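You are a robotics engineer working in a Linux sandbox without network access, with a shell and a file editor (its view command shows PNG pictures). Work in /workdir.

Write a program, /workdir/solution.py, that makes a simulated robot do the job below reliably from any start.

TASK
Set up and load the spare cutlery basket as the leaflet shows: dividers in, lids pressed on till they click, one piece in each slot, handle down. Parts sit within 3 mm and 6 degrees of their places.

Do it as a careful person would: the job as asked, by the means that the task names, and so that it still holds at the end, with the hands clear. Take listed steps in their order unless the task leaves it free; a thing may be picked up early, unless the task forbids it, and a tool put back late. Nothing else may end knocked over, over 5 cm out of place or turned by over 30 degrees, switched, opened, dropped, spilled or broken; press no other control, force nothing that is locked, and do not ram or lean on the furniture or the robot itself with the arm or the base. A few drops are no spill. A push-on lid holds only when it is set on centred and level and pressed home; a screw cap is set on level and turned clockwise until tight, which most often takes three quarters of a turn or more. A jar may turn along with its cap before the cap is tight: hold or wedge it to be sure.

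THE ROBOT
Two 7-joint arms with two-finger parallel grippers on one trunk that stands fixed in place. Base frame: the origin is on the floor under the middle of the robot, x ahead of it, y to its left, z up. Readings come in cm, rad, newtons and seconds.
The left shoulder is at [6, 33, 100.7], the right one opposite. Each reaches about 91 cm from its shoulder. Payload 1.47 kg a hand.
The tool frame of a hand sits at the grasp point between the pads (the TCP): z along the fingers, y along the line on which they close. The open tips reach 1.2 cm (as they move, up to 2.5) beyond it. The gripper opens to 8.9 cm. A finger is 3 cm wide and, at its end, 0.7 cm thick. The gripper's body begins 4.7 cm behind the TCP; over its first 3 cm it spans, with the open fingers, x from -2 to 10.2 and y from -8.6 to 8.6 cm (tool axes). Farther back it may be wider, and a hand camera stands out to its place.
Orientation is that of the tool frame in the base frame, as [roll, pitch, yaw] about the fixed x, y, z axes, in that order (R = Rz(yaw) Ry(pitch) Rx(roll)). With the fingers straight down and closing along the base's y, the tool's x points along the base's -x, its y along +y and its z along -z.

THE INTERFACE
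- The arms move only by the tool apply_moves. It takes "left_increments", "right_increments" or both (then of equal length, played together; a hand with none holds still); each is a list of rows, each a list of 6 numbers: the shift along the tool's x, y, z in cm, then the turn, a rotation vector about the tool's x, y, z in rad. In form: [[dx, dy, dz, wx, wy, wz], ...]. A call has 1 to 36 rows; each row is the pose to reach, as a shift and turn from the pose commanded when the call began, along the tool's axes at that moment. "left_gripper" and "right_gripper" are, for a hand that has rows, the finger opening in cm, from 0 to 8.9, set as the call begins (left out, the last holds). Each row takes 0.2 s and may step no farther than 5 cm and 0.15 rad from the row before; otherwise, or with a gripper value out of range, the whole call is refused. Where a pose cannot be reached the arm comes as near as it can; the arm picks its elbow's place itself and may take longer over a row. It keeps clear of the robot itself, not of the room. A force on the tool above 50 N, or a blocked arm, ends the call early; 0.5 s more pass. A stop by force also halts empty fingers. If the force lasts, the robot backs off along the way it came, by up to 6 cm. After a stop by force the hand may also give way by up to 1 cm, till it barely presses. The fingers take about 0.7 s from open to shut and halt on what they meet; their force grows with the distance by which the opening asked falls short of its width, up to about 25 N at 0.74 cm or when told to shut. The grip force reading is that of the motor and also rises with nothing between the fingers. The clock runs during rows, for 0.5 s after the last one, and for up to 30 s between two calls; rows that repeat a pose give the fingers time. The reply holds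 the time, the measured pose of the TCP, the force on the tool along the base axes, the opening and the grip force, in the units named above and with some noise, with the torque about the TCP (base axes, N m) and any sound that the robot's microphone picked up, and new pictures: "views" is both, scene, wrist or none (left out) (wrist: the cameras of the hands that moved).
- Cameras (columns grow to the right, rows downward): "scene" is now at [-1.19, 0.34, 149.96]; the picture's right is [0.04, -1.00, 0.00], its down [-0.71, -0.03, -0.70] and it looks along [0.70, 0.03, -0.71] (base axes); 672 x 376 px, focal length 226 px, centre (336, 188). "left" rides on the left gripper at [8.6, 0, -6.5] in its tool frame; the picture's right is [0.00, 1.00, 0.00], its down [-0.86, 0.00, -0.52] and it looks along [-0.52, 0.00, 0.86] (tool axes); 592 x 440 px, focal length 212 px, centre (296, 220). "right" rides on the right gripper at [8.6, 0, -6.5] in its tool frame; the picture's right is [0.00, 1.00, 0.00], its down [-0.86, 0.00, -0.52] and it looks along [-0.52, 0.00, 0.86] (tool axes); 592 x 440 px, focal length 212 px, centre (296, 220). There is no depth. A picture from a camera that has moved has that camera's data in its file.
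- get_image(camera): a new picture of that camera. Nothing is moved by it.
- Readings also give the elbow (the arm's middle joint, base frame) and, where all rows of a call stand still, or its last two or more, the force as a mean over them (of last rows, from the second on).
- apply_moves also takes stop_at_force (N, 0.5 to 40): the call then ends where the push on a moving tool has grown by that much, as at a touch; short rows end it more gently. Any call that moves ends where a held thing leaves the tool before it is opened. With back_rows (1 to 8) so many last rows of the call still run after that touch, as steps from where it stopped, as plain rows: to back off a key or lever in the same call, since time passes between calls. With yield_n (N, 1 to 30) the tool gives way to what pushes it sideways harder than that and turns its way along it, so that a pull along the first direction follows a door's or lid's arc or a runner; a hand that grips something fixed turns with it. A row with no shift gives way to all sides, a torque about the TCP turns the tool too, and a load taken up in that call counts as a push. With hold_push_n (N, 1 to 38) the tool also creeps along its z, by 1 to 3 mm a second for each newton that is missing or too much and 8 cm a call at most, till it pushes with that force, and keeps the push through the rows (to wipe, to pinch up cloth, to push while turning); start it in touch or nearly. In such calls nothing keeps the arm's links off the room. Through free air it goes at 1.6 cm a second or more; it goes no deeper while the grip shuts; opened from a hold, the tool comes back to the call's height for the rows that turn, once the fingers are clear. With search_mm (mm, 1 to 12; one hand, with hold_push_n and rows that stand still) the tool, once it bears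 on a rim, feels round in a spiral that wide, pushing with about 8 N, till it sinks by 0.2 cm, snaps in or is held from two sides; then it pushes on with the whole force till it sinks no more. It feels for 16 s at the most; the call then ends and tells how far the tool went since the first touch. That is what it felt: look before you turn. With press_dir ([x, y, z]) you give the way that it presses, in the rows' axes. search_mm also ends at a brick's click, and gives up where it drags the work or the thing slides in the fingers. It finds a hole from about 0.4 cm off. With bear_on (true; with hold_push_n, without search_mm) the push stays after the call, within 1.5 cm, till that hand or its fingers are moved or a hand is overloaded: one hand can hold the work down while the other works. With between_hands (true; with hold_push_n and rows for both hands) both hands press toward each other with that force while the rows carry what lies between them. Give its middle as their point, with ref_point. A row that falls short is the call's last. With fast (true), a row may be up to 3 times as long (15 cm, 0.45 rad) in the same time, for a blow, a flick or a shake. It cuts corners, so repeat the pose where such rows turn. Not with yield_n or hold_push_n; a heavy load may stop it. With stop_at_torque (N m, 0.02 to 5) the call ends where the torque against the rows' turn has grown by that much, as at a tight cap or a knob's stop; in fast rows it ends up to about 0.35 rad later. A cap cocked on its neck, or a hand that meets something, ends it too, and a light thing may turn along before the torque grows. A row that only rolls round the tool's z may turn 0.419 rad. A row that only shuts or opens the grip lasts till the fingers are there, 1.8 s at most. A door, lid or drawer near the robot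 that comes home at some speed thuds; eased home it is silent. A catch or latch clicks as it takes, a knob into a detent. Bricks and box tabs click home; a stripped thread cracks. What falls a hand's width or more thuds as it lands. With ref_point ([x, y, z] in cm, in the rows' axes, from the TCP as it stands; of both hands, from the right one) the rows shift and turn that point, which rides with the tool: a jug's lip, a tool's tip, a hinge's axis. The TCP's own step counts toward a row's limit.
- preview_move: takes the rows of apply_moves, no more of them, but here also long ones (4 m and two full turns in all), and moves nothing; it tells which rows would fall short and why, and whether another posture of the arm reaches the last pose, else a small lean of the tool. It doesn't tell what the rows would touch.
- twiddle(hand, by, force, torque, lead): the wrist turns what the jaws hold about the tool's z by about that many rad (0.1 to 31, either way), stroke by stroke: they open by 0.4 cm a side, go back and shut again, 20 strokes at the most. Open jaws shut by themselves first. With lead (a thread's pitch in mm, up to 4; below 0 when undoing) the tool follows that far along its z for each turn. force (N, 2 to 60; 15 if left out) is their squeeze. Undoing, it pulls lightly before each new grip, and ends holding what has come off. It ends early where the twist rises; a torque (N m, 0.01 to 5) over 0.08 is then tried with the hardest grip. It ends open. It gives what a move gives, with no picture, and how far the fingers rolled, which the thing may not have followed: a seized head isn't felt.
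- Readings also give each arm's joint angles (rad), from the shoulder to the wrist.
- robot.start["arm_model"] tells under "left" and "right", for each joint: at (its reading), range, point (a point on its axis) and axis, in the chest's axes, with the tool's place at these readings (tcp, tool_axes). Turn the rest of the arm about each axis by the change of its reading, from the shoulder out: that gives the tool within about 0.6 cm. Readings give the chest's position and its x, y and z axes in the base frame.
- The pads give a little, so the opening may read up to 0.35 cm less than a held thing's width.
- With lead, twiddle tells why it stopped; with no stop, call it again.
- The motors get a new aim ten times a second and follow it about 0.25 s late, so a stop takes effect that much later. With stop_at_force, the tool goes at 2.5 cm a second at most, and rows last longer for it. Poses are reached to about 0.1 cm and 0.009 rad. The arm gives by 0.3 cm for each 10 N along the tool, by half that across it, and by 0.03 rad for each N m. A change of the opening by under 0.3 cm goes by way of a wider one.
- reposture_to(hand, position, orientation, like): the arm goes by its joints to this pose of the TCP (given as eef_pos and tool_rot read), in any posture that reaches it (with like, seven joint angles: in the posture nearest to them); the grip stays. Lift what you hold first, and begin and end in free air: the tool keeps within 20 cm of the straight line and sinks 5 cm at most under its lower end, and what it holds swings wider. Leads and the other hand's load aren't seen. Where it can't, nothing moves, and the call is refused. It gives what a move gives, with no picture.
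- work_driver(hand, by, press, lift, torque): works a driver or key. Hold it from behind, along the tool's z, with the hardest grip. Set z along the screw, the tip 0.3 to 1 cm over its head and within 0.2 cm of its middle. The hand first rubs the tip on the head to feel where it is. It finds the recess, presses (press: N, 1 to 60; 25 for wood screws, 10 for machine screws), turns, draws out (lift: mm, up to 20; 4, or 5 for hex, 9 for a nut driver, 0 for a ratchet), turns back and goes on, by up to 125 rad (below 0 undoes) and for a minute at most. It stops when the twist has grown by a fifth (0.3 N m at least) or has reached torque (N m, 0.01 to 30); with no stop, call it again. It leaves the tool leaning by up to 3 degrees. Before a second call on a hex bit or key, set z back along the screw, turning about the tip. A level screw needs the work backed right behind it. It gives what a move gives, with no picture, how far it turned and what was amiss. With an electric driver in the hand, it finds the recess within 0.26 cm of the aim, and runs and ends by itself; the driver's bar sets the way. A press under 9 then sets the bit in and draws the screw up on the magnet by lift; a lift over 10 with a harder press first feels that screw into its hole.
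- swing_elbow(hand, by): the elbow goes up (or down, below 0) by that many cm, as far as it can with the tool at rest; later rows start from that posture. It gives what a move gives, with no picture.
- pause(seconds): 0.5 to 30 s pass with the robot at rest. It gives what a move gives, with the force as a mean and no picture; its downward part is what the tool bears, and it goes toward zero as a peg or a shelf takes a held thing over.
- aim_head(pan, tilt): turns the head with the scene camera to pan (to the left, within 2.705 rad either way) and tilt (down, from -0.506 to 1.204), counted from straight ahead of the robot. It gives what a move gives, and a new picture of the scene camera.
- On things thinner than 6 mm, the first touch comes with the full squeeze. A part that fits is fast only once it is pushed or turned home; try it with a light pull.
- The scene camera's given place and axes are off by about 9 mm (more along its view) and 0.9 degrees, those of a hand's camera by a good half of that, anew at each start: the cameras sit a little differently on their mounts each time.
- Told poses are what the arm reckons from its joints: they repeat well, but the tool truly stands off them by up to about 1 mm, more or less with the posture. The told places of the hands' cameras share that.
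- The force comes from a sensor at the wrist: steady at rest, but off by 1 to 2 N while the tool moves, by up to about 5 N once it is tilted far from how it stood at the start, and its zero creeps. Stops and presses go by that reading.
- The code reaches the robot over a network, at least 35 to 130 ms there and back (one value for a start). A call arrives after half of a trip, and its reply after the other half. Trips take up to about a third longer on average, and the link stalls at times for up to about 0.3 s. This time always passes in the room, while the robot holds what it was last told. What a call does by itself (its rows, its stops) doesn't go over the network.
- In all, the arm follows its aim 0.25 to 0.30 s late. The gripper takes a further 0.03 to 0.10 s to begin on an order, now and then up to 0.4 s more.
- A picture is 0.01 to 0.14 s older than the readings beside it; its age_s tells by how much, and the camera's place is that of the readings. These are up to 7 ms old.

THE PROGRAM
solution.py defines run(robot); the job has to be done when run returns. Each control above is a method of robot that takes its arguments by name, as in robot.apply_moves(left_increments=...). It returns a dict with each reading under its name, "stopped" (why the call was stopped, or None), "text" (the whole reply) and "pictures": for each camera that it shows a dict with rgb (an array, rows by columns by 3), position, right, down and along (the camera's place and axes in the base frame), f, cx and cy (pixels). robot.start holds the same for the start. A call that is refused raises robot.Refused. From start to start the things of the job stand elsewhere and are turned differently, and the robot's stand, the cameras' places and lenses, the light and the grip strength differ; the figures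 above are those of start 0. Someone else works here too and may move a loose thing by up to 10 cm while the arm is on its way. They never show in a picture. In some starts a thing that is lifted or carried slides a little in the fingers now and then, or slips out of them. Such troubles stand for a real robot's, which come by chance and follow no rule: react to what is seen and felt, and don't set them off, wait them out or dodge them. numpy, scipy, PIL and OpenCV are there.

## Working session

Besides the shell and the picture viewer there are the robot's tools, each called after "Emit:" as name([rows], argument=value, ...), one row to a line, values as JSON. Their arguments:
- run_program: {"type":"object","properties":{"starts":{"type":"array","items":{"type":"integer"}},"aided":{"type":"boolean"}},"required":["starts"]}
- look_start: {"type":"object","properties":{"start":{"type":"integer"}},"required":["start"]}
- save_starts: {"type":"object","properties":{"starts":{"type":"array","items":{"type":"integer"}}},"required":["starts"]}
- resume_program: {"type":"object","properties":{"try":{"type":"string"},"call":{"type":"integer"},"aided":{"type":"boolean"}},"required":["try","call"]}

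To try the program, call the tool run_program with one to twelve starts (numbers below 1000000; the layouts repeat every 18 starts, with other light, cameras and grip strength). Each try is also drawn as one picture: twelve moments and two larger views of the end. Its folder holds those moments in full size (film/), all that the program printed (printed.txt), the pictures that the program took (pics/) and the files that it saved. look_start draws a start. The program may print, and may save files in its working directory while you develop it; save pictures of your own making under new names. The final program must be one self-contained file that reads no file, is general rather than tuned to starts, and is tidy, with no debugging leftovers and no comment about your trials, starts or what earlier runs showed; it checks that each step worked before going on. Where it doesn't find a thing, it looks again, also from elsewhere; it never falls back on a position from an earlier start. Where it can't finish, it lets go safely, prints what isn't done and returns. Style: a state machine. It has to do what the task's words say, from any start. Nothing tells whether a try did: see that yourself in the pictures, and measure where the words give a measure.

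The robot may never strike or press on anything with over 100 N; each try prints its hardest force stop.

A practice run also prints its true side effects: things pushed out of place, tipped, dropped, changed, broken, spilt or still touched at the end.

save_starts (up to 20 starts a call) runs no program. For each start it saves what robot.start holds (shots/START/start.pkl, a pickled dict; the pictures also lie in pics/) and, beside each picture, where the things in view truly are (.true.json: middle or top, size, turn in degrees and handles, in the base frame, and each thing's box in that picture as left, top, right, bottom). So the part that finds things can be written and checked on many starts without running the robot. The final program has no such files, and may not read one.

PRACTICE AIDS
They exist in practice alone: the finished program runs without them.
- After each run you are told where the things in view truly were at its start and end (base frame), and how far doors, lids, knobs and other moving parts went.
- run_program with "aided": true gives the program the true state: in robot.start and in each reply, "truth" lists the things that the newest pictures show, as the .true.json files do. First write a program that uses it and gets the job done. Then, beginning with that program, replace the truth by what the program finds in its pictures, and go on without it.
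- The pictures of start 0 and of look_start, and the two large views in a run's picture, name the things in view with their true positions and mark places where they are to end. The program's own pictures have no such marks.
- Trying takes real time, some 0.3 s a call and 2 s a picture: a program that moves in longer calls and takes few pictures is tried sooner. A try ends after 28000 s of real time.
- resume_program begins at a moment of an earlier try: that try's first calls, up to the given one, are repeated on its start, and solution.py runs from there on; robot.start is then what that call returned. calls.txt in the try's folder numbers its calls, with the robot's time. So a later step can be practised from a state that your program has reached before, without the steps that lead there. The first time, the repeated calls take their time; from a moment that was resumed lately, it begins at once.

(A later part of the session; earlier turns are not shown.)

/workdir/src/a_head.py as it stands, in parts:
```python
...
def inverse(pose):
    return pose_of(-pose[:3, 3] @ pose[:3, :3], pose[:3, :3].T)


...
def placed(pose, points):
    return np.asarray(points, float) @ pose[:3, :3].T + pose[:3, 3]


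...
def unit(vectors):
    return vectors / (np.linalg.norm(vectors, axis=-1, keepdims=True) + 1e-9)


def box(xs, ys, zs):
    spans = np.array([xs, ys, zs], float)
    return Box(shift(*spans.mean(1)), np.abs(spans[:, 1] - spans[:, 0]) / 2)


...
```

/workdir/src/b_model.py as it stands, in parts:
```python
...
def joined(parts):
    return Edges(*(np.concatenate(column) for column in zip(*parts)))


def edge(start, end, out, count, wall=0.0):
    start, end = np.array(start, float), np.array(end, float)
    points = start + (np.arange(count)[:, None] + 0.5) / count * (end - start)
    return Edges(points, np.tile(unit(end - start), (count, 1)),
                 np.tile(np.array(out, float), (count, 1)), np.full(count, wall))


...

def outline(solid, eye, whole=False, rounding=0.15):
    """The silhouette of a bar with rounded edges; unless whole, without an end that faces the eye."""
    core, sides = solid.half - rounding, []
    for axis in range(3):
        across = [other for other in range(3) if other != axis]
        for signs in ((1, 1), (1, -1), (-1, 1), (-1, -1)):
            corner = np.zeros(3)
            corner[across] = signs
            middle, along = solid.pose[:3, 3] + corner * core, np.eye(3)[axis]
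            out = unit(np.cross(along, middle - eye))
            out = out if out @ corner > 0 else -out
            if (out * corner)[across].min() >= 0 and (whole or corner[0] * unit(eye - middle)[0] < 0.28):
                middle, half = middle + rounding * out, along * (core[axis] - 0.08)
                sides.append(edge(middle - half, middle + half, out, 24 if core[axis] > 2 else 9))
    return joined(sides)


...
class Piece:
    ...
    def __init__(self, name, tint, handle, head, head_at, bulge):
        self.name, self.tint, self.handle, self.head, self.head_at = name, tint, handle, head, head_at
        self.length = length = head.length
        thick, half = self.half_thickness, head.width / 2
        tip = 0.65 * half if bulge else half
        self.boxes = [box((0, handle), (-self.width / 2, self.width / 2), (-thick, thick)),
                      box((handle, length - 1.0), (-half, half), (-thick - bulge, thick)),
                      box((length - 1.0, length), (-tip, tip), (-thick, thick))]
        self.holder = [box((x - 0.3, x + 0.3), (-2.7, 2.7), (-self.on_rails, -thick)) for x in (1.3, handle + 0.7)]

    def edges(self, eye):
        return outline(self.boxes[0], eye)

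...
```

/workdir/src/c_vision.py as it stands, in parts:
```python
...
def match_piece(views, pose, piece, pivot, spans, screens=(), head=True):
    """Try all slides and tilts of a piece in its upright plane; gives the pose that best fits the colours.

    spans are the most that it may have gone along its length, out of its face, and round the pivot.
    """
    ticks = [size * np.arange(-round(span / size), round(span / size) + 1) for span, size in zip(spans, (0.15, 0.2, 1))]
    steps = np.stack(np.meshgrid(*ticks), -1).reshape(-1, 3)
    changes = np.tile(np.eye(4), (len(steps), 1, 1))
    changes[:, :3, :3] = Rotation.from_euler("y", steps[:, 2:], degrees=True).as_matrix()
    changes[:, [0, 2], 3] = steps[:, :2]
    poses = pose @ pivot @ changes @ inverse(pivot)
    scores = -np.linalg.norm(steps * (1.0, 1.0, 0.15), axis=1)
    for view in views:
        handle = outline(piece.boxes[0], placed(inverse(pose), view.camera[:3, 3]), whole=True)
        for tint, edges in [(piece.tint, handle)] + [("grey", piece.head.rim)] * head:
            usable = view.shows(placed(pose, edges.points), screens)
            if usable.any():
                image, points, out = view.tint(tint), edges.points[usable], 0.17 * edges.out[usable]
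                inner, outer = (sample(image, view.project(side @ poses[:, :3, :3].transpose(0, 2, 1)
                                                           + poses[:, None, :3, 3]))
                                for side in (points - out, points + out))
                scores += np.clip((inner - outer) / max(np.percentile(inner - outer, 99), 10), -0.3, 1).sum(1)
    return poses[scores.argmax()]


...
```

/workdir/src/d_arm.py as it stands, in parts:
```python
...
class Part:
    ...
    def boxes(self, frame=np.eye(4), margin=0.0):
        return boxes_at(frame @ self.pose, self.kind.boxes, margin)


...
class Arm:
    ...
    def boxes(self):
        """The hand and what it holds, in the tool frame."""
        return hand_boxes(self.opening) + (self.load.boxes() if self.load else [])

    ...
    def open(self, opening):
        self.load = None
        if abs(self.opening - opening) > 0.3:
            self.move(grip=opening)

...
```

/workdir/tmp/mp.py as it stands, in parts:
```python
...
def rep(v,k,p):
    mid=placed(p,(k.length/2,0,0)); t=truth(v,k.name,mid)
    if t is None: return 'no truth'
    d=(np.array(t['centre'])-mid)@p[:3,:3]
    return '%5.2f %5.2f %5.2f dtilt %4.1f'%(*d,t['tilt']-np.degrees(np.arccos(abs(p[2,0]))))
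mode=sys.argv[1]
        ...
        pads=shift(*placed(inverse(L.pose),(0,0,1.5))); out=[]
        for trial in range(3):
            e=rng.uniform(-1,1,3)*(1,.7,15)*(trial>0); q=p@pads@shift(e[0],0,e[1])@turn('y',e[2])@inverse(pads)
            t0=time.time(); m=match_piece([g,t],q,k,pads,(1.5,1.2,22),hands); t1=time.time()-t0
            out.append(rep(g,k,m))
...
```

```bash
cd /workdir && export OMP_NUM_THREADS=1; python3 - <<'E'
p='src/b_model.py'; s=open(p).read()
s=s.replace('''def outline(solid, eye, whole=False, rounding=0.15):
    """The silhouette of a bar with rounded edges; unless whole, without an end that faces the eye."""
''','''def outline(solid, eye, rounding=0.15):
    """The silhouette of a bar with rounded edges, without an end whose face is turned to the eye."""
''')
s=s.replace("(whole or corner[0] * unit(eye - middle)[0] < 0.28)","corner[0] * unit(eye - middle)[0] < 0.28")
s=s.replace('''        self.holder = [box((x - 0.3, x + 0.3), (-2.7, 2.7), (-self.on_rails, -thick)) for x in (1.3, handle + 0.7)]
''','''        self.holder = [box((x - 0.3, x + 0.3), (-2.7, 2.7), (-self.on_rails, -thick)) for x in (1.3, handle + 0.7)]
        self.rivets = joined([edge((x + side, -0.08, thick), (x + side, 0.08, thick), (-np.sign(side), 0, 0), 5)
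                              for x in (2.35, 7.18) for side in (0.16, -0.16)])
''')
open(p,'w').write(s)
p='src/c_vision.py'; s=open(p).read()
s=s.replace('''        handle = outline(piece.boxes[0], placed(inverse(pose), view.camera[:3, 3]), whole=True)
        for tint, edges in [(piece.tint, handle)] + [("grey", piece.head.rim)] * head:''','''        handle = piece.edges(placed(inverse(pose), view.camera[:3, 3]))
        for tint, edges in [(piece.tint, handle), (piece.tint, piece.rivets)] + [("grey", piece.head.rim)] * head:''')
s=s.replace("scores = -np.linalg.norm(steps * (1.0, 1.0, 0.15), axis=1)","scores = -np.linalg.norm(steps * (1.0, 2.0, 0.15), axis=1)")
open(p,'w').write(s)
E
sed -i 's/(1.5,1.2,22)/(1.5,.6,22)/; s/(1,.7,15)/(1,.3,15)/' tmp/mp.py
python3 - <<'E'
s=open('/workdir/tmp/mp.py').read()
s=s.replace("""return '%5.2f %5.2f %5.2f dtilt %4.1f'%(*d,t['tilt']-np.degrees(np.arccos(abs(p[2,0]))))""","""return '%5.2f %5.2f %5.2f %4.1f'%(*d,t['tilt']-np.degrees(np.arccos(abs(p[2,0])))) if t['tilt']<45 else '%5.2f %5.2f %5.2f %4.1f(%d)'%(*d,np.degrees(np.arcsin(p[2,0])),90-t['tilt'])""")
s=s.replace("for trial in range(3):","for trial in range(2):")
open('/workdir/tmp/mp.py','w').write(s)
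E
python3 tmp/mp.py ho | cut -c8-; python3 tmp/mp.py held | cut -c8-
```

```text
rt1/v0198_h dinner prior  0.10 -0.02  0.11  0.1(0) |  0.09 -0.02 -0.01  1.1(0) |  0.18 -0.02  0.04  0.7(0) 0.3s
rt1/v0243_h dinner prior  0.09 -0.08 -0.07  0.1(0) |  0.08 -0.08  0.01  1.1(0) |  0.17 -0.08  0.10  1.1(0) 0.3s
rt20/v0181_ dinner prior -0.07  0.03 -0.10 -0.1(-1) | -0.07  0.03 -0.10 -0.1(-1) | -0.17  0.03 -0.18  0.7(-1) 0.3s
rt20/v0212_ dinner prior -0.05  0.09 -0.11  0.1(0) | -0.20  0.09 -0.11  0.1(0) | -0.21  0.09 -0.21  0.7(0) 0.3s
rt20/v0243_ dinner prior -0.05  0.05 -0.18 -0.2(0) | -0.06  0.05 -0.09  0.8(0) | -0.10  0.05 -0.13  1.3(0) 0.3s
rt20/v0275_ soup s prior  0.02  0.02 -0.32  0.4(0) | -0.13  0.02 -0.32  0.4(0) | -0.12  0.02 -0.27  0.1(0) 0.3s
rt20/v0306_ soup s prior -0.08  0.03 -0.17 -0.0(0) | -0.09  0.03 -0.28  1.0(0) | -0.10  0.03 -0.28  0.3(0) 0.3s
rt20/v0337_ soup s prior -0.04  0.09 -0.68  0.0(-2) | -0.16  0.09 -0.27 -2.0(-2) | -0.17  0.09 -0.28 -2.7(-2) 0.3s
rt20/v0371_ cake f prior  0.19  0.03 -0.06 -0.3(-3) | -0.08  0.03 -0.11 -2.3(-3) | -0.11  0.03 -0.08 -0.0(-3) 0.2s
rt20/v0404_ cake f prior  0.13  0.02  0.18  0.0(0) | -0.03  0.02 -0.09  1.0(0) | -0.10  0.02 -0.08  1.5(0) 0.2s
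rt20/v0435_ cake f prior  0.02  0.02  0.19 -0.1(0) |  0.02  0.02 -0.01 -0.1(0) | -0.02  0.02 -0.03  1.7(0) 0.2s
rt20/v0468_ coffee prior  0.08 -0.04  0.13  0.3(0) |  0.07 -0.04  0.06  1.3(0) |  0.08 -0.04 -0.06  1.5(0) 0.3s
rt20/v0500_ coffee prior -0.01 -0.02 -0.13  0.0(-2) |  0.00 -0.02 -0.06 -1.0(-2) |  0.01 -0.02 -0.10 -0.8(-2) 0.3s
rt20/v0532_ coffee prior  0.10  0.02  0.04 -0.1(0) |  0.09  0.02 -0.03  0.9(0) |  0.09  0.02 -0.08  1.3(0) 0.3s
rt21/v0197_ dinner prior -0.00  0.01 -0.30  0.0(0) | -0.00  0.01  0.10  0.0(0) | -0.10  0.01  0.03  0.1(0) 0.3s
rt21/v0228_ dinner prior  0.03  0.03 -0.32  0.0(0) | -0.12  0.03  0.08  0.0(0) | -0.10  0.03  0.06 -1.7(0) 0.3s
rt21/v0259_ dinner prior  0.06  0.06 -0.22  0.0(0) | -0.08  0.06  0.09 -1.0(0) | -0.02  0.06  0.07  0.0(0) 0.3s
rt21/v0291_ soup s prior -0.02 -0.06 -0.31  0.0(0) |  0.13 -0.06 -0.11  0.0(0) |  0.09 -0.06 -0.12  0.1(0) 0.4s
rt21/v0325_ soup s prior -0.09 -0.06 -0.30 -0.1(0) |  0.06 -0.06 -0.10 -0.1(0) |  0.02 -0.06 -0.29  0.4(0) 0.3s
rt21/v0358_ soup s prior  0.06  0.05 -0.73  0.2(-7) | -0.04  0.05 -0.16 -5.8(-7) |  0.02  0.05 -0.17 -5.8(-7) 0.3s
rt21/v0390_ cake f prior  0.04 -0.08  0.22  0.1(0) |  0.04 -0.08  0.02  0.1(0) |  0.08 -0.08  0.13  0.8(0) 0.2s
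rt22/v0187_ dinner prior  0.01  0.04 -0.06  0.1(0) |  0.01  0.04 -0.06  0.1(0) | -0.03  0.04 -0.14  0.5(0) 0.2s
rt22/v0234_ dinner prior -0.02  0.00 -0.20  0.2(0) | -0.04  0.00 -0.31  1.2(0) | -0.01  0.00 -0.32  1.4(0) 0.3s
rt22/v0266_ dinner prior -0.11  0.13 -0.13  0.2(0) | -0.11  0.13 -0.13  0.2(0) | -0.04  0.13 -0.15  0.8(0) 0.3s
rt22/v0297_ dinner prior  0.57  0.04 -0.76 -0.1(0) | -0.03  0.04 -0.16 -0.1(0) |  0.03  0.04 -0.13 -0.0(0) 0.2s
rt20/v0192_ dinner | -0.33 -0.03 -0.26 -0.7 0.60 tw -0.8 | -0.30 -0.02 -0.20 -0.5 0.60 tw -0.8
rt20/v0194_ dinner | -0.41 -0.03 -0.26 -0.5 0.60 tw -2.3 | -0.36 -0.03 -0.21 -0.4 0.60 tw -2.3
rt20/v0223_ dinner | -0.25 -0.04 -0.32 -2.0 0.77 tw -1.3 | -0.49 -0.05 -0.38 -1.6 0.67 tw -1.5
rt20/v0225_ dinner | -0.28 -0.11 -0.31 -1.9 0.67 tw -2.6 | -0.28 -0.11 -0.30 -1.8 0.67 tw -2.6
rt20/v0254_ dinner | -0.50 -0.01 -0.36 -1.4 0.63 tw -3.3 | -0.37 -0.02 -0.34 -1.7 0.65 tw -3.2
rt20/v0256_ dinner | -0.31 -0.08 -0.33 -0.8 0.63 tw -3.8 | -0.22 -0.08 -0.29 -0.9 0.63 tw -3.7
rt20/v0286_ soup s | -0.10 -0.01 -0.24 -1.0 0.79 tw -3.1 | -0.17 -0.01 -0.27 -0.9 0.75 tw -3.3
rt20/v0288_ soup s | -0.03 -0.07 -0.13 -0.2 0.98 tw -1.1 | -0.05 -0.07 -0.15 -0.2 0.98 tw -1.1
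rt20/v0317_ soup s | -0.27 -0.01 -0.23 -0.1 0.82 tw -0.2 | -0.30 -0.01 -0.28 -0.3 0.79 tw -0.2
rt20/v0319_ soup s | -0.09 -0.03 -0.22 -0.0 0.74 tw -0.7 |  0.03 -0.01 -0.14 -0.1 0.81 tw -0.6
rt20/v0348_ soup s | -0.19 -0.01 -0.28 -0.9 0.75 tw -0.0 | -0.32 -0.04 -0.31 -0.5 0.75 tw -0.1
rt20/v0350_ soup s | -0.12  0.00 -0.25 -1.0 0.74 tw -0.1 |  0.06  0.01 -0.17 -1.3 0.82 tw -0.2
rt20/v0382_ cake f | -0.31 -0.05 -0.39 -2.1 0.72 tw  0.8 | -0.33 -0.05 -0.38 -1.9 0.74 tw  0.7
rt20/v0384_ cake f | -0.31 -0.05 -0.37 -1.8 0.77 tw -2.2 | -0.31 -0.05 -0.36 -1.7 0.77 tw -2.2
rt20/v0415_ cake f | -0.29 -0.10 -0.37 -1.3 0.74 tw -0.2 | -0.23 -0.10 -0.37 -1.6 0.74 tw -0.2
rt20/v0417_ cake f | -0.32 -0.05 -0.34 -1.6 0.72 tw -1.8 | -0.01 -0.06 -0.29 -2.7 0.67 tw -1.2
rt20/v0446_ cake f | -0.29  0.14 -0.18 -0.0 0.82 tw -0.3 | -0.20  0.14 -0.14 -0.0 0.81 tw -0.2
rt20/v0448_ cake f | -0.08  0.13 -0.14 -0.4 0.70 tw -2.6 | -0.14  0.13 -0.16 -0.2 0.77 tw -2.6
rt20/v0479_ coffee | -0.06  0.16 -0.20 -0.1 0.95 tw  1.3 | -0.19  0.16 -0.31 -0.1 0.95 tw  1.4
rt20/v0481_ coffee | -0.08  0.19 -0.23 -1.0 1.00 tw -0.3 | -0.12  0.19 -0.30 -1.2 0.98 tw -0.3
rt20/v0511_ coffee | -0.12  0.14 -0.22 -0.6 0.93 tw  2.3 | -0.07  0.14 -0.20 -0.8 0.91 tw  2.3
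rt20/v0513_ coffee | -0.27  0.21 -0.29 -0.5 0.98 tw  0.4 | -0.23  0.21 -0.27 -0.6 0.98 tw  0.4
rt20/v0543_ coffee | -0.14  0.20 -0.20 -0.6 0.95 tw  1.0 | -0.15  0.20 -0.20 -0.5 0.95 tw  1.0
rt20/v0545_ coffee | -0.11  0.23 -0.16 -0.4 0.95 tw -1.2 | -0.26  0.23 -0.21  0.1 0.89 tw -1.2
rt21/v0208_ dinner | -0.36  0.10 -0.22 -0.9 0.77 tw -1.3 | -0.43  0.11 -0.25 -0.8 0.75 tw -1.4
rt21/v0210_ dinner | -0.20  0.10 -0.10 -1.1 0.61 tw -4.6 | -0.29  0.09 -0.13 -1.0 0.61 tw -4.7
rt21/v0239_ dinner | -0.25  0.05 -0.18  0.0 0.79 tw -1.0 | -0.29  0.05 -0.20  0.1 0.72 tw -1.1
rt21/v0241_ dinner | -0.21  0.03 -0.17 -0.3 0.65 tw -2.7 | -0.36  0.03 -0.18  0.1 0.67 tw -2.8
rt21/v0270_ dinner | -0.28  0.12 -0.20 -1.0 0.68 tw -4.2 | -0.18  0.13 -0.13 -1.0 0.74 tw -4.3
rt21/v0272_ dinner | -0.12  0.08 -0.07 -1.3 0.58 tw -3.7 | -0.26  0.07 -0.13 -1.2 0.61 tw -3.9
rt21/v0302_ soup s |  0.07  0.09 -0.27  0.0 0.70 tw  2.1 | -0.05  0.08 -0.29  0.3 0.65 tw  2.2
rt21/v0304_ soup s | -0.16  0.04 -0.33 -0.1 0.74 tw -0.9 | -0.13  0.04 -0.32 -0.2 0.75 tw -0.9
rt21/v0336_ soup s | -0.16  0.09 -0.38 -0.0 0.60 tw  1.3 | -0.12  0.09 -0.37 -0.1 0.58 tw  1.2
rt21/v0338_ soup s | -0.08  0.07 -0.30 -0.3 0.60 tw -1.6 | -0.18  0.06 -0.36 -0.3 0.65 tw -1.6
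rt21/v0369_ soup s | -0.09  0.06 -0.25 -0.2 0.60 tw  3.2 | -0.15  0.06 -0.24  0.1 0.61 tw  3.2
rt21/v0371_ soup s | -0.13  0.10 -0.25 -0.4 0.56 tw -0.1 | -0.19  0.10 -0.26 -0.3 0.60 tw -0.1
rt21/v0401_ cake f | -0.24  0.07 -0.30 -1.2 0.60 tw  3.2 | -0.22  0.07 -0.28 -1.1 0.60 tw  3.1
rt21/v0403_ cake f | -0.07  0.06 -0.26 -1.0 0.75 tw -5.6 | -0.14  0.06 -0.28 -0.7 0.74 tw -5.6
rt21/v0407_ cake f | -0.06  0.02 -0.20 -0.6 0.79 tw -8.4 |  0.01  0.03 -0.18 -0.9 0.81 tw -8.4
rt21/v0411_ cake f | -0.14  0.03 -0.32 -0.4 0.67 tw -10.4 | -0.04  0.03 -0.33 -1.1 0.75 tw -10.6
rt21/v0415_ cake f |  0.02  0.05 -0.09  0.2 0.84 tw -6.8 |  0.05  0.05 -0.07  0.1 0.84 tw -6.8
rt22/v0245_ dinner | -0.55 -0.02 -0.27 -1.4 0.58 tw -2.3 | -0.33 -0.01 -0.19 -1.7 0.58 tw -1.8
rt22/v0247_ dinner | -0.52  0.06 -0.28 -1.6 0.63 tw -0.5 | -0.24  0.04 -0.19 -2.0 0.63 tw -0.7
rt22/v0277_ dinner | -0.41 -0.00 -0.37 -0.9 0.60 tw  0.5 | -0.27 -0.01 -0.34 -1.2 0.60 tw  0.5
rt22/v0279_ dinner | -0.27  0.01 -0.30 -1.4 0.68 tw  0.6 | -0.39  0.02 -0.39 -1.5 0.68 tw  0.7
rt22/v0308_ dinner | -0.36  0.03 -0.33 -2.1 0.58 tw -1.5 | -0.68  0.03 -0.35 -1.1 0.58 tw -2.1
rt22/v0310_ dinner | -0.55  0.12 -0.40 -1.4 0.67 tw -0.4 | -0.71  0.14 -0.43 -1.1 0.67 tw -0.3
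rt22/v0314_ dinner | -0.47  0.03 -0.38 -0.9 0.74 tw -0.8 | -0.49  0.03 -0.35 -0.7 0.72 tw -0.8
rt22/v0318_ dinner | -0.51  0.07 -0.35 -1.8 0.74 tw  0.2 |  0.17  0.05 -0.17 -3.0 0.74 tw -0.9
rt22/v0322_ dinner | -0.50  0.14 -0.43 -2.4 0.65 tw  0.1 | -0.45  0.13 -0.39 -2.4 0.63 tw  0.0
```

```bash
cd /workdir; wc -l src/*.py dev/*.py; cat src/a_head.py src/b_model.py
```

```text
   116 src/a_head.py
   257 src/b_model.py
   318 src/c_vision.py
   222 src/d_arm.py
    94 src/e_bench.py
   455 src/f_job.py
    58 dev/ba.py
    98 dev/base0.py
    19 dev/bench.py
     6 dev/build.py
    77 dev/edge0.py
    68 dev/edge1.py
    72 dev/fake.py
   121 dev/hooks.py
    56 dev/kin.py
    29 dev/lib.py
    27 dev/meas.py
    20 dev/mont.py
    17 dev/pm.py
    26 dev/restore.py
    15 dev/sum.py
     6 dev/t1.py
    11 dev/t2.py
    14 dev/t3.py
    14 dev/t4.py
    17 dev/t5.py
    21 dev/t6.py
    13 dev/t7.py
     9 dev/vm.py
  2276 total
"""Set up and load the spare cutlery basket: dividers, lids, then the cutlery bay by bay.

Lengths are in cm.  A pose is a 4 x 4 matrix, in the base frame unless its name says otherwise.
"""
from collections import namedtuple
from enum import Enum, auto
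from itertools import product

import cv2
import numpy as np
from scipy.optimize import least_squares
from scipy.spatial.transform import Rotation


# ---------------------------------------------------------------- poses and boxes

Box = namedtuple("Box", "pose half")


def pose_of(place, axes):
    pose = np.eye(4)
    pose[:3, :3], pose[:3, 3] = axes, place
    return pose


def shift(x=0.0, y=0.0, z=0.0):
    return pose_of((x, y, z), np.eye(3))


def turn(axis, degrees):
    return pose_of((0, 0, 0), Rotation.from_euler(axis, degrees, degrees=True).as_matrix())


def nudge(step):
    """The pose for a shift and a rotation vector (six numbers)."""
    return pose_of(step[:3], Rotation.from_rotvec(step[3:6]).as_matrix())


def inverse(pose):
    return pose_of(-pose[:3, 3] @ pose[:3, :3], pose[:3, :3].T)


def step_between(first, second):
    """Shift and rotation vector from one pose to another, along the axes of the first."""
    change = inverse(first) @ second
    return np.r_[change[:3, 3], Rotation.from_matrix(change[:3, :3]).as_rotvec()]


def apart(first, second):
    """Distance and angle (degrees) between two poses."""
    step = step_between(first, second)
    return np.linalg.norm(step[:3]), np.degrees(np.linalg.norm(step[3:]))


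def placed(pose, points):
    return np.asarray(points, float) @ pose[:3, :3].T + pose[:3, 3]


def raised(pose, height):
    return shift(z=height) @ pose


def heading(pose):
    return np.degrees(np.arctan2(pose[1, 0], pose[0, 0]))


def levelled(pose, z):
    """The same place and heading, level at the height z."""
    return shift(*pose[:2, 3], z) @ turn("z", heading(pose))


def unit(vectors):
    return vectors / (np.linalg.norm(vectors, axis=-1, keepdims=True) + 1e-9)


def box(xs, ys, zs):
    spans = np.array([xs, ys, zs], float)
    return Box(shift(*spans.mean(1)), np.abs(spans[:, 1] - spans[:, 0]) / 2)


def boxes_at(pose, boxes, margin=0.0):
    return [Box(pose @ one.pose, one.half + margin) for one in boxes]


def hidden(eye, points, boxes):
    """Which points have a box between them and the eye."""
    covered = np.zeros(len(points), bool)
    for one in boxes:
        start = placed(inverse(one.pose), eye)
        ray = (points - eye) @ one.pose[:3, :3] + 1e-9
        ends = np.array([(-one.half - start) / ray, (one.half - start) / ray])
        enter, leave = ends.min(0).max(1), ends.max(0).min(1)
        covered |= (0 < enter) & (enter < leave) & (enter < 0.99)
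    return covered


def clearance(points, boxes):
    """The least distance from any point to any box, negative inside."""
    least = 99.0
    for one in boxes:
        out = np.abs(placed(inverse(one.pose), points)) - one.half
        gaps = np.linalg.norm(np.maximum(out, 0), axis=1) + np.minimum(out.max(1), 0)
        least = min(least, gaps.min())
    return least


def skin(boxes, spacing=0.8):
    """Points spread over the faces of some boxes."""
    points = []
    for one in boxes:
        ticks = [np.linspace(-half, half, int(2 * half / spacing) + 2) for half in one.half]
        grid = np.stack(np.meshgrid(*ticks), -1).reshape(-1, 3)
        points.append(placed(one.pose, grid[np.isclose(np.abs(grid), one.half).any(1)]))
    return np.vstack(points)


# ---------------------------------------------------------------- the parts and the hand

MAT_Z, MAT_THICKNESS = 74.8, 0.8

# Points on the edges of a part, each with the edge's direction, the way out of the part and the
# depth of the side wall below it.
Edges = namedtuple("Edges", "points along out wall")


def joined(parts):
    return Edges(*(np.concatenate(column) for column in zip(*parts)))


def edge(start, end, out, count, wall=0.0):
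    start, end = np.array(start, float), np.array(end, float)
    points = start + (np.arange(count)[:, None] + 0.5) / count * (end - start)
    return Edges(points, np.tile(unit(end - start), (count, 1)),
                 np.tile(np.array(out, float), (count, 1)), np.full(count, wall))


def rectangle(x, half_x, half_y, z, counts, wall, hole=False):
    """The edges of a level face or hole, short of its corners."""
    way, long_x, long_y = -1 if hole else 1, half_x - 0.12, half_y - 0.12
    sides = []
    for side in (1, -1):
        at_x, at_y = x + side * half_x, side * half_y
        sides.append(edge((x - long_x, at_y, z), (x + long_x, at_y, z), (0, way * side, 0), counts[0], wall))
        sides.append(edge((at_x, -long_y, z), (at_x, long_y, z), (way * side, 0, 0), counts[1], wall))
    return joined(sides)


def outline(solid, eye, rounding=0.15):
    """The silhouette of a bar with rounded edges, without an end whose face is turned to the eye."""
    core, sides = solid.half - rounding, []
    for axis in range(3):
        across = [other for other in range(3) if other != axis]
        for signs in ((1, 1), (1, -1), (-1, 1), (-1, -1)):
            corner = np.zeros(3)
            corner[across] = signs
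            middle, along = solid.pose[:3, 3] + corner * core, np.eye(3)[axis]
            out = unit(np.cross(along, middle - eye))
            out = out if out @ corner > 0 else -out
            if (out * corner)[across].min() >= 0 and corner[0] * unit(eye - middle)[0] < 0.28:
                middle, half = middle + rounding * out, along * (core[axis] - 0.08)
                sides.append(edge(middle - half, middle + half, out, 24 if core[axis] > 2 else 9))
    return joined(sides)


def within(x, y, half_x, half_y):
    return (np.abs(x) <= half_x) & (np.abs(y) <= half_y)


def finger_tip(opening):
    """How far the fingers end beyond the TCP; they swing on links."""
    return np.sqrt(5.5 ** 2 - (opening / 2 - 0.9) ** 2) - 3.0


def hand_boxes(opening):
    """Body, camera, fingers and links, in the tool frame."""
    tip, gap = finger_tip(opening), opening / 2
    knuckle_y, knuckle_z = 5.1 + 1.05 * gap - 0.06 * gap ** 2, -4.0 - 0.3 * gap - 0.075 * gap ** 2
    boxes = [box((-2.3, 2.7), (-5.1, 5.1), (-17, -4.8)), box((-5.5, -2.3), (-1.8, 1.8), (-12.3, -8)),
             box((7.2, 10.6), (-2.2, 2.2), (-10, -6.6)), box((2.7, 7.2), (-0.8, 0.8), (-12.5, -9))]
    for side in (1, -1):
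        boxes += [box((-1.5, 1.5), (side * gap, side * (gap + 0.7)), (tip - 1.2, tip)),
                  box((-1.5, 1.5), (side * gap, side * (gap + 1.4)), (tip - 4.9, tip - 1.2)),
                  box((-1.3, 1.3), (side * gap, side * (gap + 2.9)), (tip - 7.2, tip - 4.9)),
                  box((-0.7, 0.7), (side * (gap + 2), side * knuckle_y), (knuckle_z - 2, knuckle_z + 0.65))]
    return boxes


def hand_over(x, z, lean, depth=2.45):
    """A tool pose whose axis runs down through (x, 0, z), depth beyond the TCP.

    The fingers close along y and point toward +x by lean degrees; the camera is on the +x side.
    """
    return shift(x, 0, z) @ turn("y", -lean) @ turn("x", 180) @ shift(z=-depth)


def corner_drop(lean):
    """How far a leaning finger's lower corner lies below the middle of its tip."""
    return 1.5 * abs(np.sin(np.radians(lean)))


# A way to hold a part: the tool's pose in the part's frame, and how much less it is liked.
Grip = namedtuple("Grip", "tool dislike")

# Each kind of part below tells its colour (tint), its solid boxes, the edges to look for from an
# eye, and the grips that suit it where it lies.  A grey part's pattern is 1 on its pale top face,
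# which lies at the height top, and -1 on what is darker beside it.


class Basket:
    """Its frame lies under its middle, with x away from the robot and y toward its handle."""

    name, tint = "basket", "grey"
    floor, top = 0.4, 7.9
    bays, grooves = (9.0, 3.0, -3.0, -9.0), (6.0, 0.0, -6.0)
    body = [box((-6.55, 6.55), (-12.47, 12.47), (0, top)), box((-3.1, 3.1), (12.47, 14.9), (6.0, 7.4))]

    def __init__(self):
        self.boxes = [box((side * 5.75, side * 6.25), (y - 0.6, y + 0.6), (self.top, self.top + 0.7))
                      for side in (1, -1) for y in self.bays]
        ledge, end = self.top, self.top - 0.23
        self.rim = joined([one for side in (1, -1) for one in (
            edge((side * 6.55, -12.2, ledge), (side * 6.55, 12.2, ledge), (side, 0, 0), 60, 0.5),
            edge((side * 5.17, -11.7, ledge), (side * 5.17, 11.7, ledge), (-side, 0, 0), 50, 7.0),
            edge((-4.9, side * 12.47, end), (4.9, side * 12.47, end), (0, side, 0), 30, 0.8),
            edge((-4.9, side * 11.97, end), (4.9, side * 11.97, end), (0, -side, 0), 20, 7.0))])

    def edges(self, eye):
        return self.rim

    def pattern(self, x, y):
        rim = within(x, y, 6.4, 12.3) & ~within(x, y, 5.3, 11.8)
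        return 1.0 * rim - (within(x, y, 7.9, 13.6) & ~within(x, y, 6.8, 12.7))


class Divider:
    """Its frame lies under its middle, with x along it."""

    name, tint = "divider", "grey"
    top, width, opening = 7.3, 0.4, 2.4
    boxes = [box((-5.1, 5.1), (-0.2, 0.2), (0, top))]
    holder = [box((side * 3.0, side * 5.2), (-0.7, 0.7), (0, 1.5)) for side in (1, -1)]

    def edges(self, eye):
        return rectangle(0, 5.1, 0.2, self.top, (24, 8), self.top)

    def pattern(self, x, y):
        return 1.0 * within(x, y, 5.0, 0.14) - (within(x, y, 6.2, 0.75) & ~within(x, y, 5.3, 0.35))

    def grips(self, pose):
        return [Grip(hand_over(x, self.top - 2.3, lean), dislike)
                for x, lean, dislike in ((0.0, 15, 0.0), (-1.0, 28, 0.4))]


class Lid:
    """Its frame lies under its middle, with x along it; a block stands at each end."""

    name, tint = "lid", "grey"
    top, width, opening = 0.8, 2.8, 4.4
    slots = (3.25, 0.0, -3.25)
    boxes = [box((-5.25, 5.25), (-2.85, 2.85), (0, top)),
             box((5.25, 6.7), (-1.4, 1.4), (0, 2.2)), box((-6.7, -5.25), (-1.4, 1.4), (0, 2.2))]
    holder = []

    def edges(self, eye):
        return joined([rectangle(0, 5.25, 2.85, self.top, (22, 16), self.top)]
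                      + [rectangle(x, 0.575, 0.825, self.top, (4, 6), self.top, hole=True) for x in self.slots]
                      + [rectangle(x, 0.725, 1.4, 2.2, (3, 5), 2.2) for x in (5.97, -5.97)])

    def pattern(self, x, y):
        from_slot = np.min([np.abs(x - slot) for slot in self.slots], 0)
        plate = within(x, y, 5.1, 2.65) & ~within(from_slot, y, 0.7, 0.95)
        beside = within(x, y, 5.0, 4.0) & (np.abs(y) > 3.4)
        return 1.0 * plate - (beside | within(from_slot, y, 0.45, 0.7))

    def grips(self, pose):
        return [Grip(hand_over(-6.5, z, lean), dislike)
                for z, lean, dislike in ((1.3, 20, 0.0), (1.25, 30, 0.4), (1.15, 0, 0.5))]


class Head:
    """The steel of a piece of cutlery, by the corners (x, y) of half its outline."""

    tint, boxes = "grey", []

    def __init__(self, corners):
        corners = np.c_[corners, np.zeros(len(corners))]
        self.length, self.width = corners[-1, 0], 2 * corners[:, 1].max()
        self.rim = joined([edge(start * mirror, end * mirror, np.cross((0, 0, 1), unit(end - start)) * mirror,
                                int(np.linalg.norm(end - start) / 0.25) + 1)
                           for start, end in zip(corners, corners[1:]) for mirror in ((1, 1, 1), (1, -1, 1))])

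    def edges(self, eye):
        return self.rim


def fork_head(neck, shoulder, tines, tip, half_width):
    return Head([(neck, 0.28), (shoulder, 0.3), (tines, half_width), (tip, half_width - 0.12)])


def spoon_head(neck, middle, half_length, half_width):
    angles = np.linspace(np.pi - np.arcsin(0.3 / half_width), 0, 14)
    return Head([(neck, 0.28), *zip(middle + half_length * np.cos(angles), half_width * np.sin(angles))])


class Piece:
    """A kind of cutlery.  Its frame lies at the handle's end, x toward the head, z out of the hollow.

    The head is gripped at head_at, and bulges below the handle by bulge.
    """

    width, opening, half_thickness, on_rails = 1.35, 2.8, 0.45, 1.4

    def __init__(self, name, tint, handle, head, head_at, bulge):
        self.name, self.tint, self.handle, self.head, self.head_at = name, tint, handle, head, head_at
        self.length = length = head.length
        thick, half = self.half_thickness, head.width / 2
        tip = 0.65 * half if bulge else half
        self.boxes = [box((0, handle), (-self.width / 2, self.width / 2), (-thick, thick)),
                      box((handle, length - 1.0), (-half, half), (-thick - bulge, thick)),
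                      box((length - 1.0, length), (-tip, tip), (-thick, thick))]
        self.holder = [box((x - 0.3, x + 0.3), (-2.7, 2.7), (-self.on_rails, -thick)) for x in (1.3, handle + 0.7)]
        self.rivets = joined([edge((x + side, -0.08, thick), (x + side, 0.08, thick), (-np.sign(side), 0, 0), 5)
                              for x in (2.35, 7.18) for side in (0.16, -0.16)])

    def edges(self, eye):
        return outline(self.boxes[0], eye)

    def grips(self, pose):
        """By the handle, with the camera toward the head or away from it, just clear of the mat."""
        lowest = np.clip(MAT_Z + 0.15 - placed(pose, (4, 0, 0))[2], -0.95, -0.3)
        return [Grip(shift(x) @ turn("z", way) @ hand_over(0, lowest + corner_drop(lean), lean), dislike)
                for x, way, lean, dislike in ((3.8, 0, 28, 0.0), (4.0, 180, 0, 0.3), (4.0, 180, -15, 0.6))]

    def head_grips(self):
        """Across the head, leaning so that the piece can be stood on its handle from above."""
        return [Grip(turn("z", 180) @ hand_over(-self.head_at, 0, lean, depth=1.0), dislike)
                for lean, dislike in ((55, 0.0), (50, 0.3), (46, 0.8))]


BASKET, DIVIDER, LID = Basket(), Divider(), Lid()


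class Assembly:
    """The basket with the dividers and lids that are in it, as (kind, pose in its frame)."""

    tint = "grey"

    def __init__(self, parts):
        self.boxes, edges = list(BASKET.boxes), [BASKET.rim]
        for kind, pose in parts:
            own = kind.edges(None)
            self.boxes += boxes_at(pose, kind.boxes)
            edges.append(own._replace(points=placed(pose, own.points)))
        self.all = joined(edges)

    def edges(self, eye):
        return self.all


# One kind for each bay, from the basket's handle on.
PIECES = (Piece("dinner fork", "blue", 10.5, fork_head(11.2, 13.95, 15.2, 19.6, 1.26), 17.9, 0.0),
          Piece("soup spoon", "red", 10.5, spoon_head(11.2, 16.2, 2.8, 1.8), 16.3, 0.3),
          Piece("cake fork", "yellow", 9.6, fork_head(10.2, 10.9, 11.8, 15.2, 0.96), 14.0, 0.0),
          Piece("coffee spoon", "green", 9.6, spoon_head(10.2, 12.7, 2.1, 1.26), 12.7, 0.1))

# The leaflet's steps in their order; place is in the basket's frame.  Each bay is filled from the back.
Step = namedtuple("Step", "label kind place")
STEPS = ([Step(f"divider {index + 1}", DIVIDER, shift(0, y, BASKET.floor)) for index, y in enumerate(BASKET.grooves)]
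         + [Step(f"lid {index + 1}", LID, shift(0, y, BASKET.top)) for index, y in enumerate(BASKET.bays)]
         + [Step(f"{piece.name} {index + 1}", piece, shift(x, y, BASKET.floor) @ turn("y", -90))
            for piece, y in zip(PIECES, BASKET.bays) for index, x in enumerate(LID.slots)])
```

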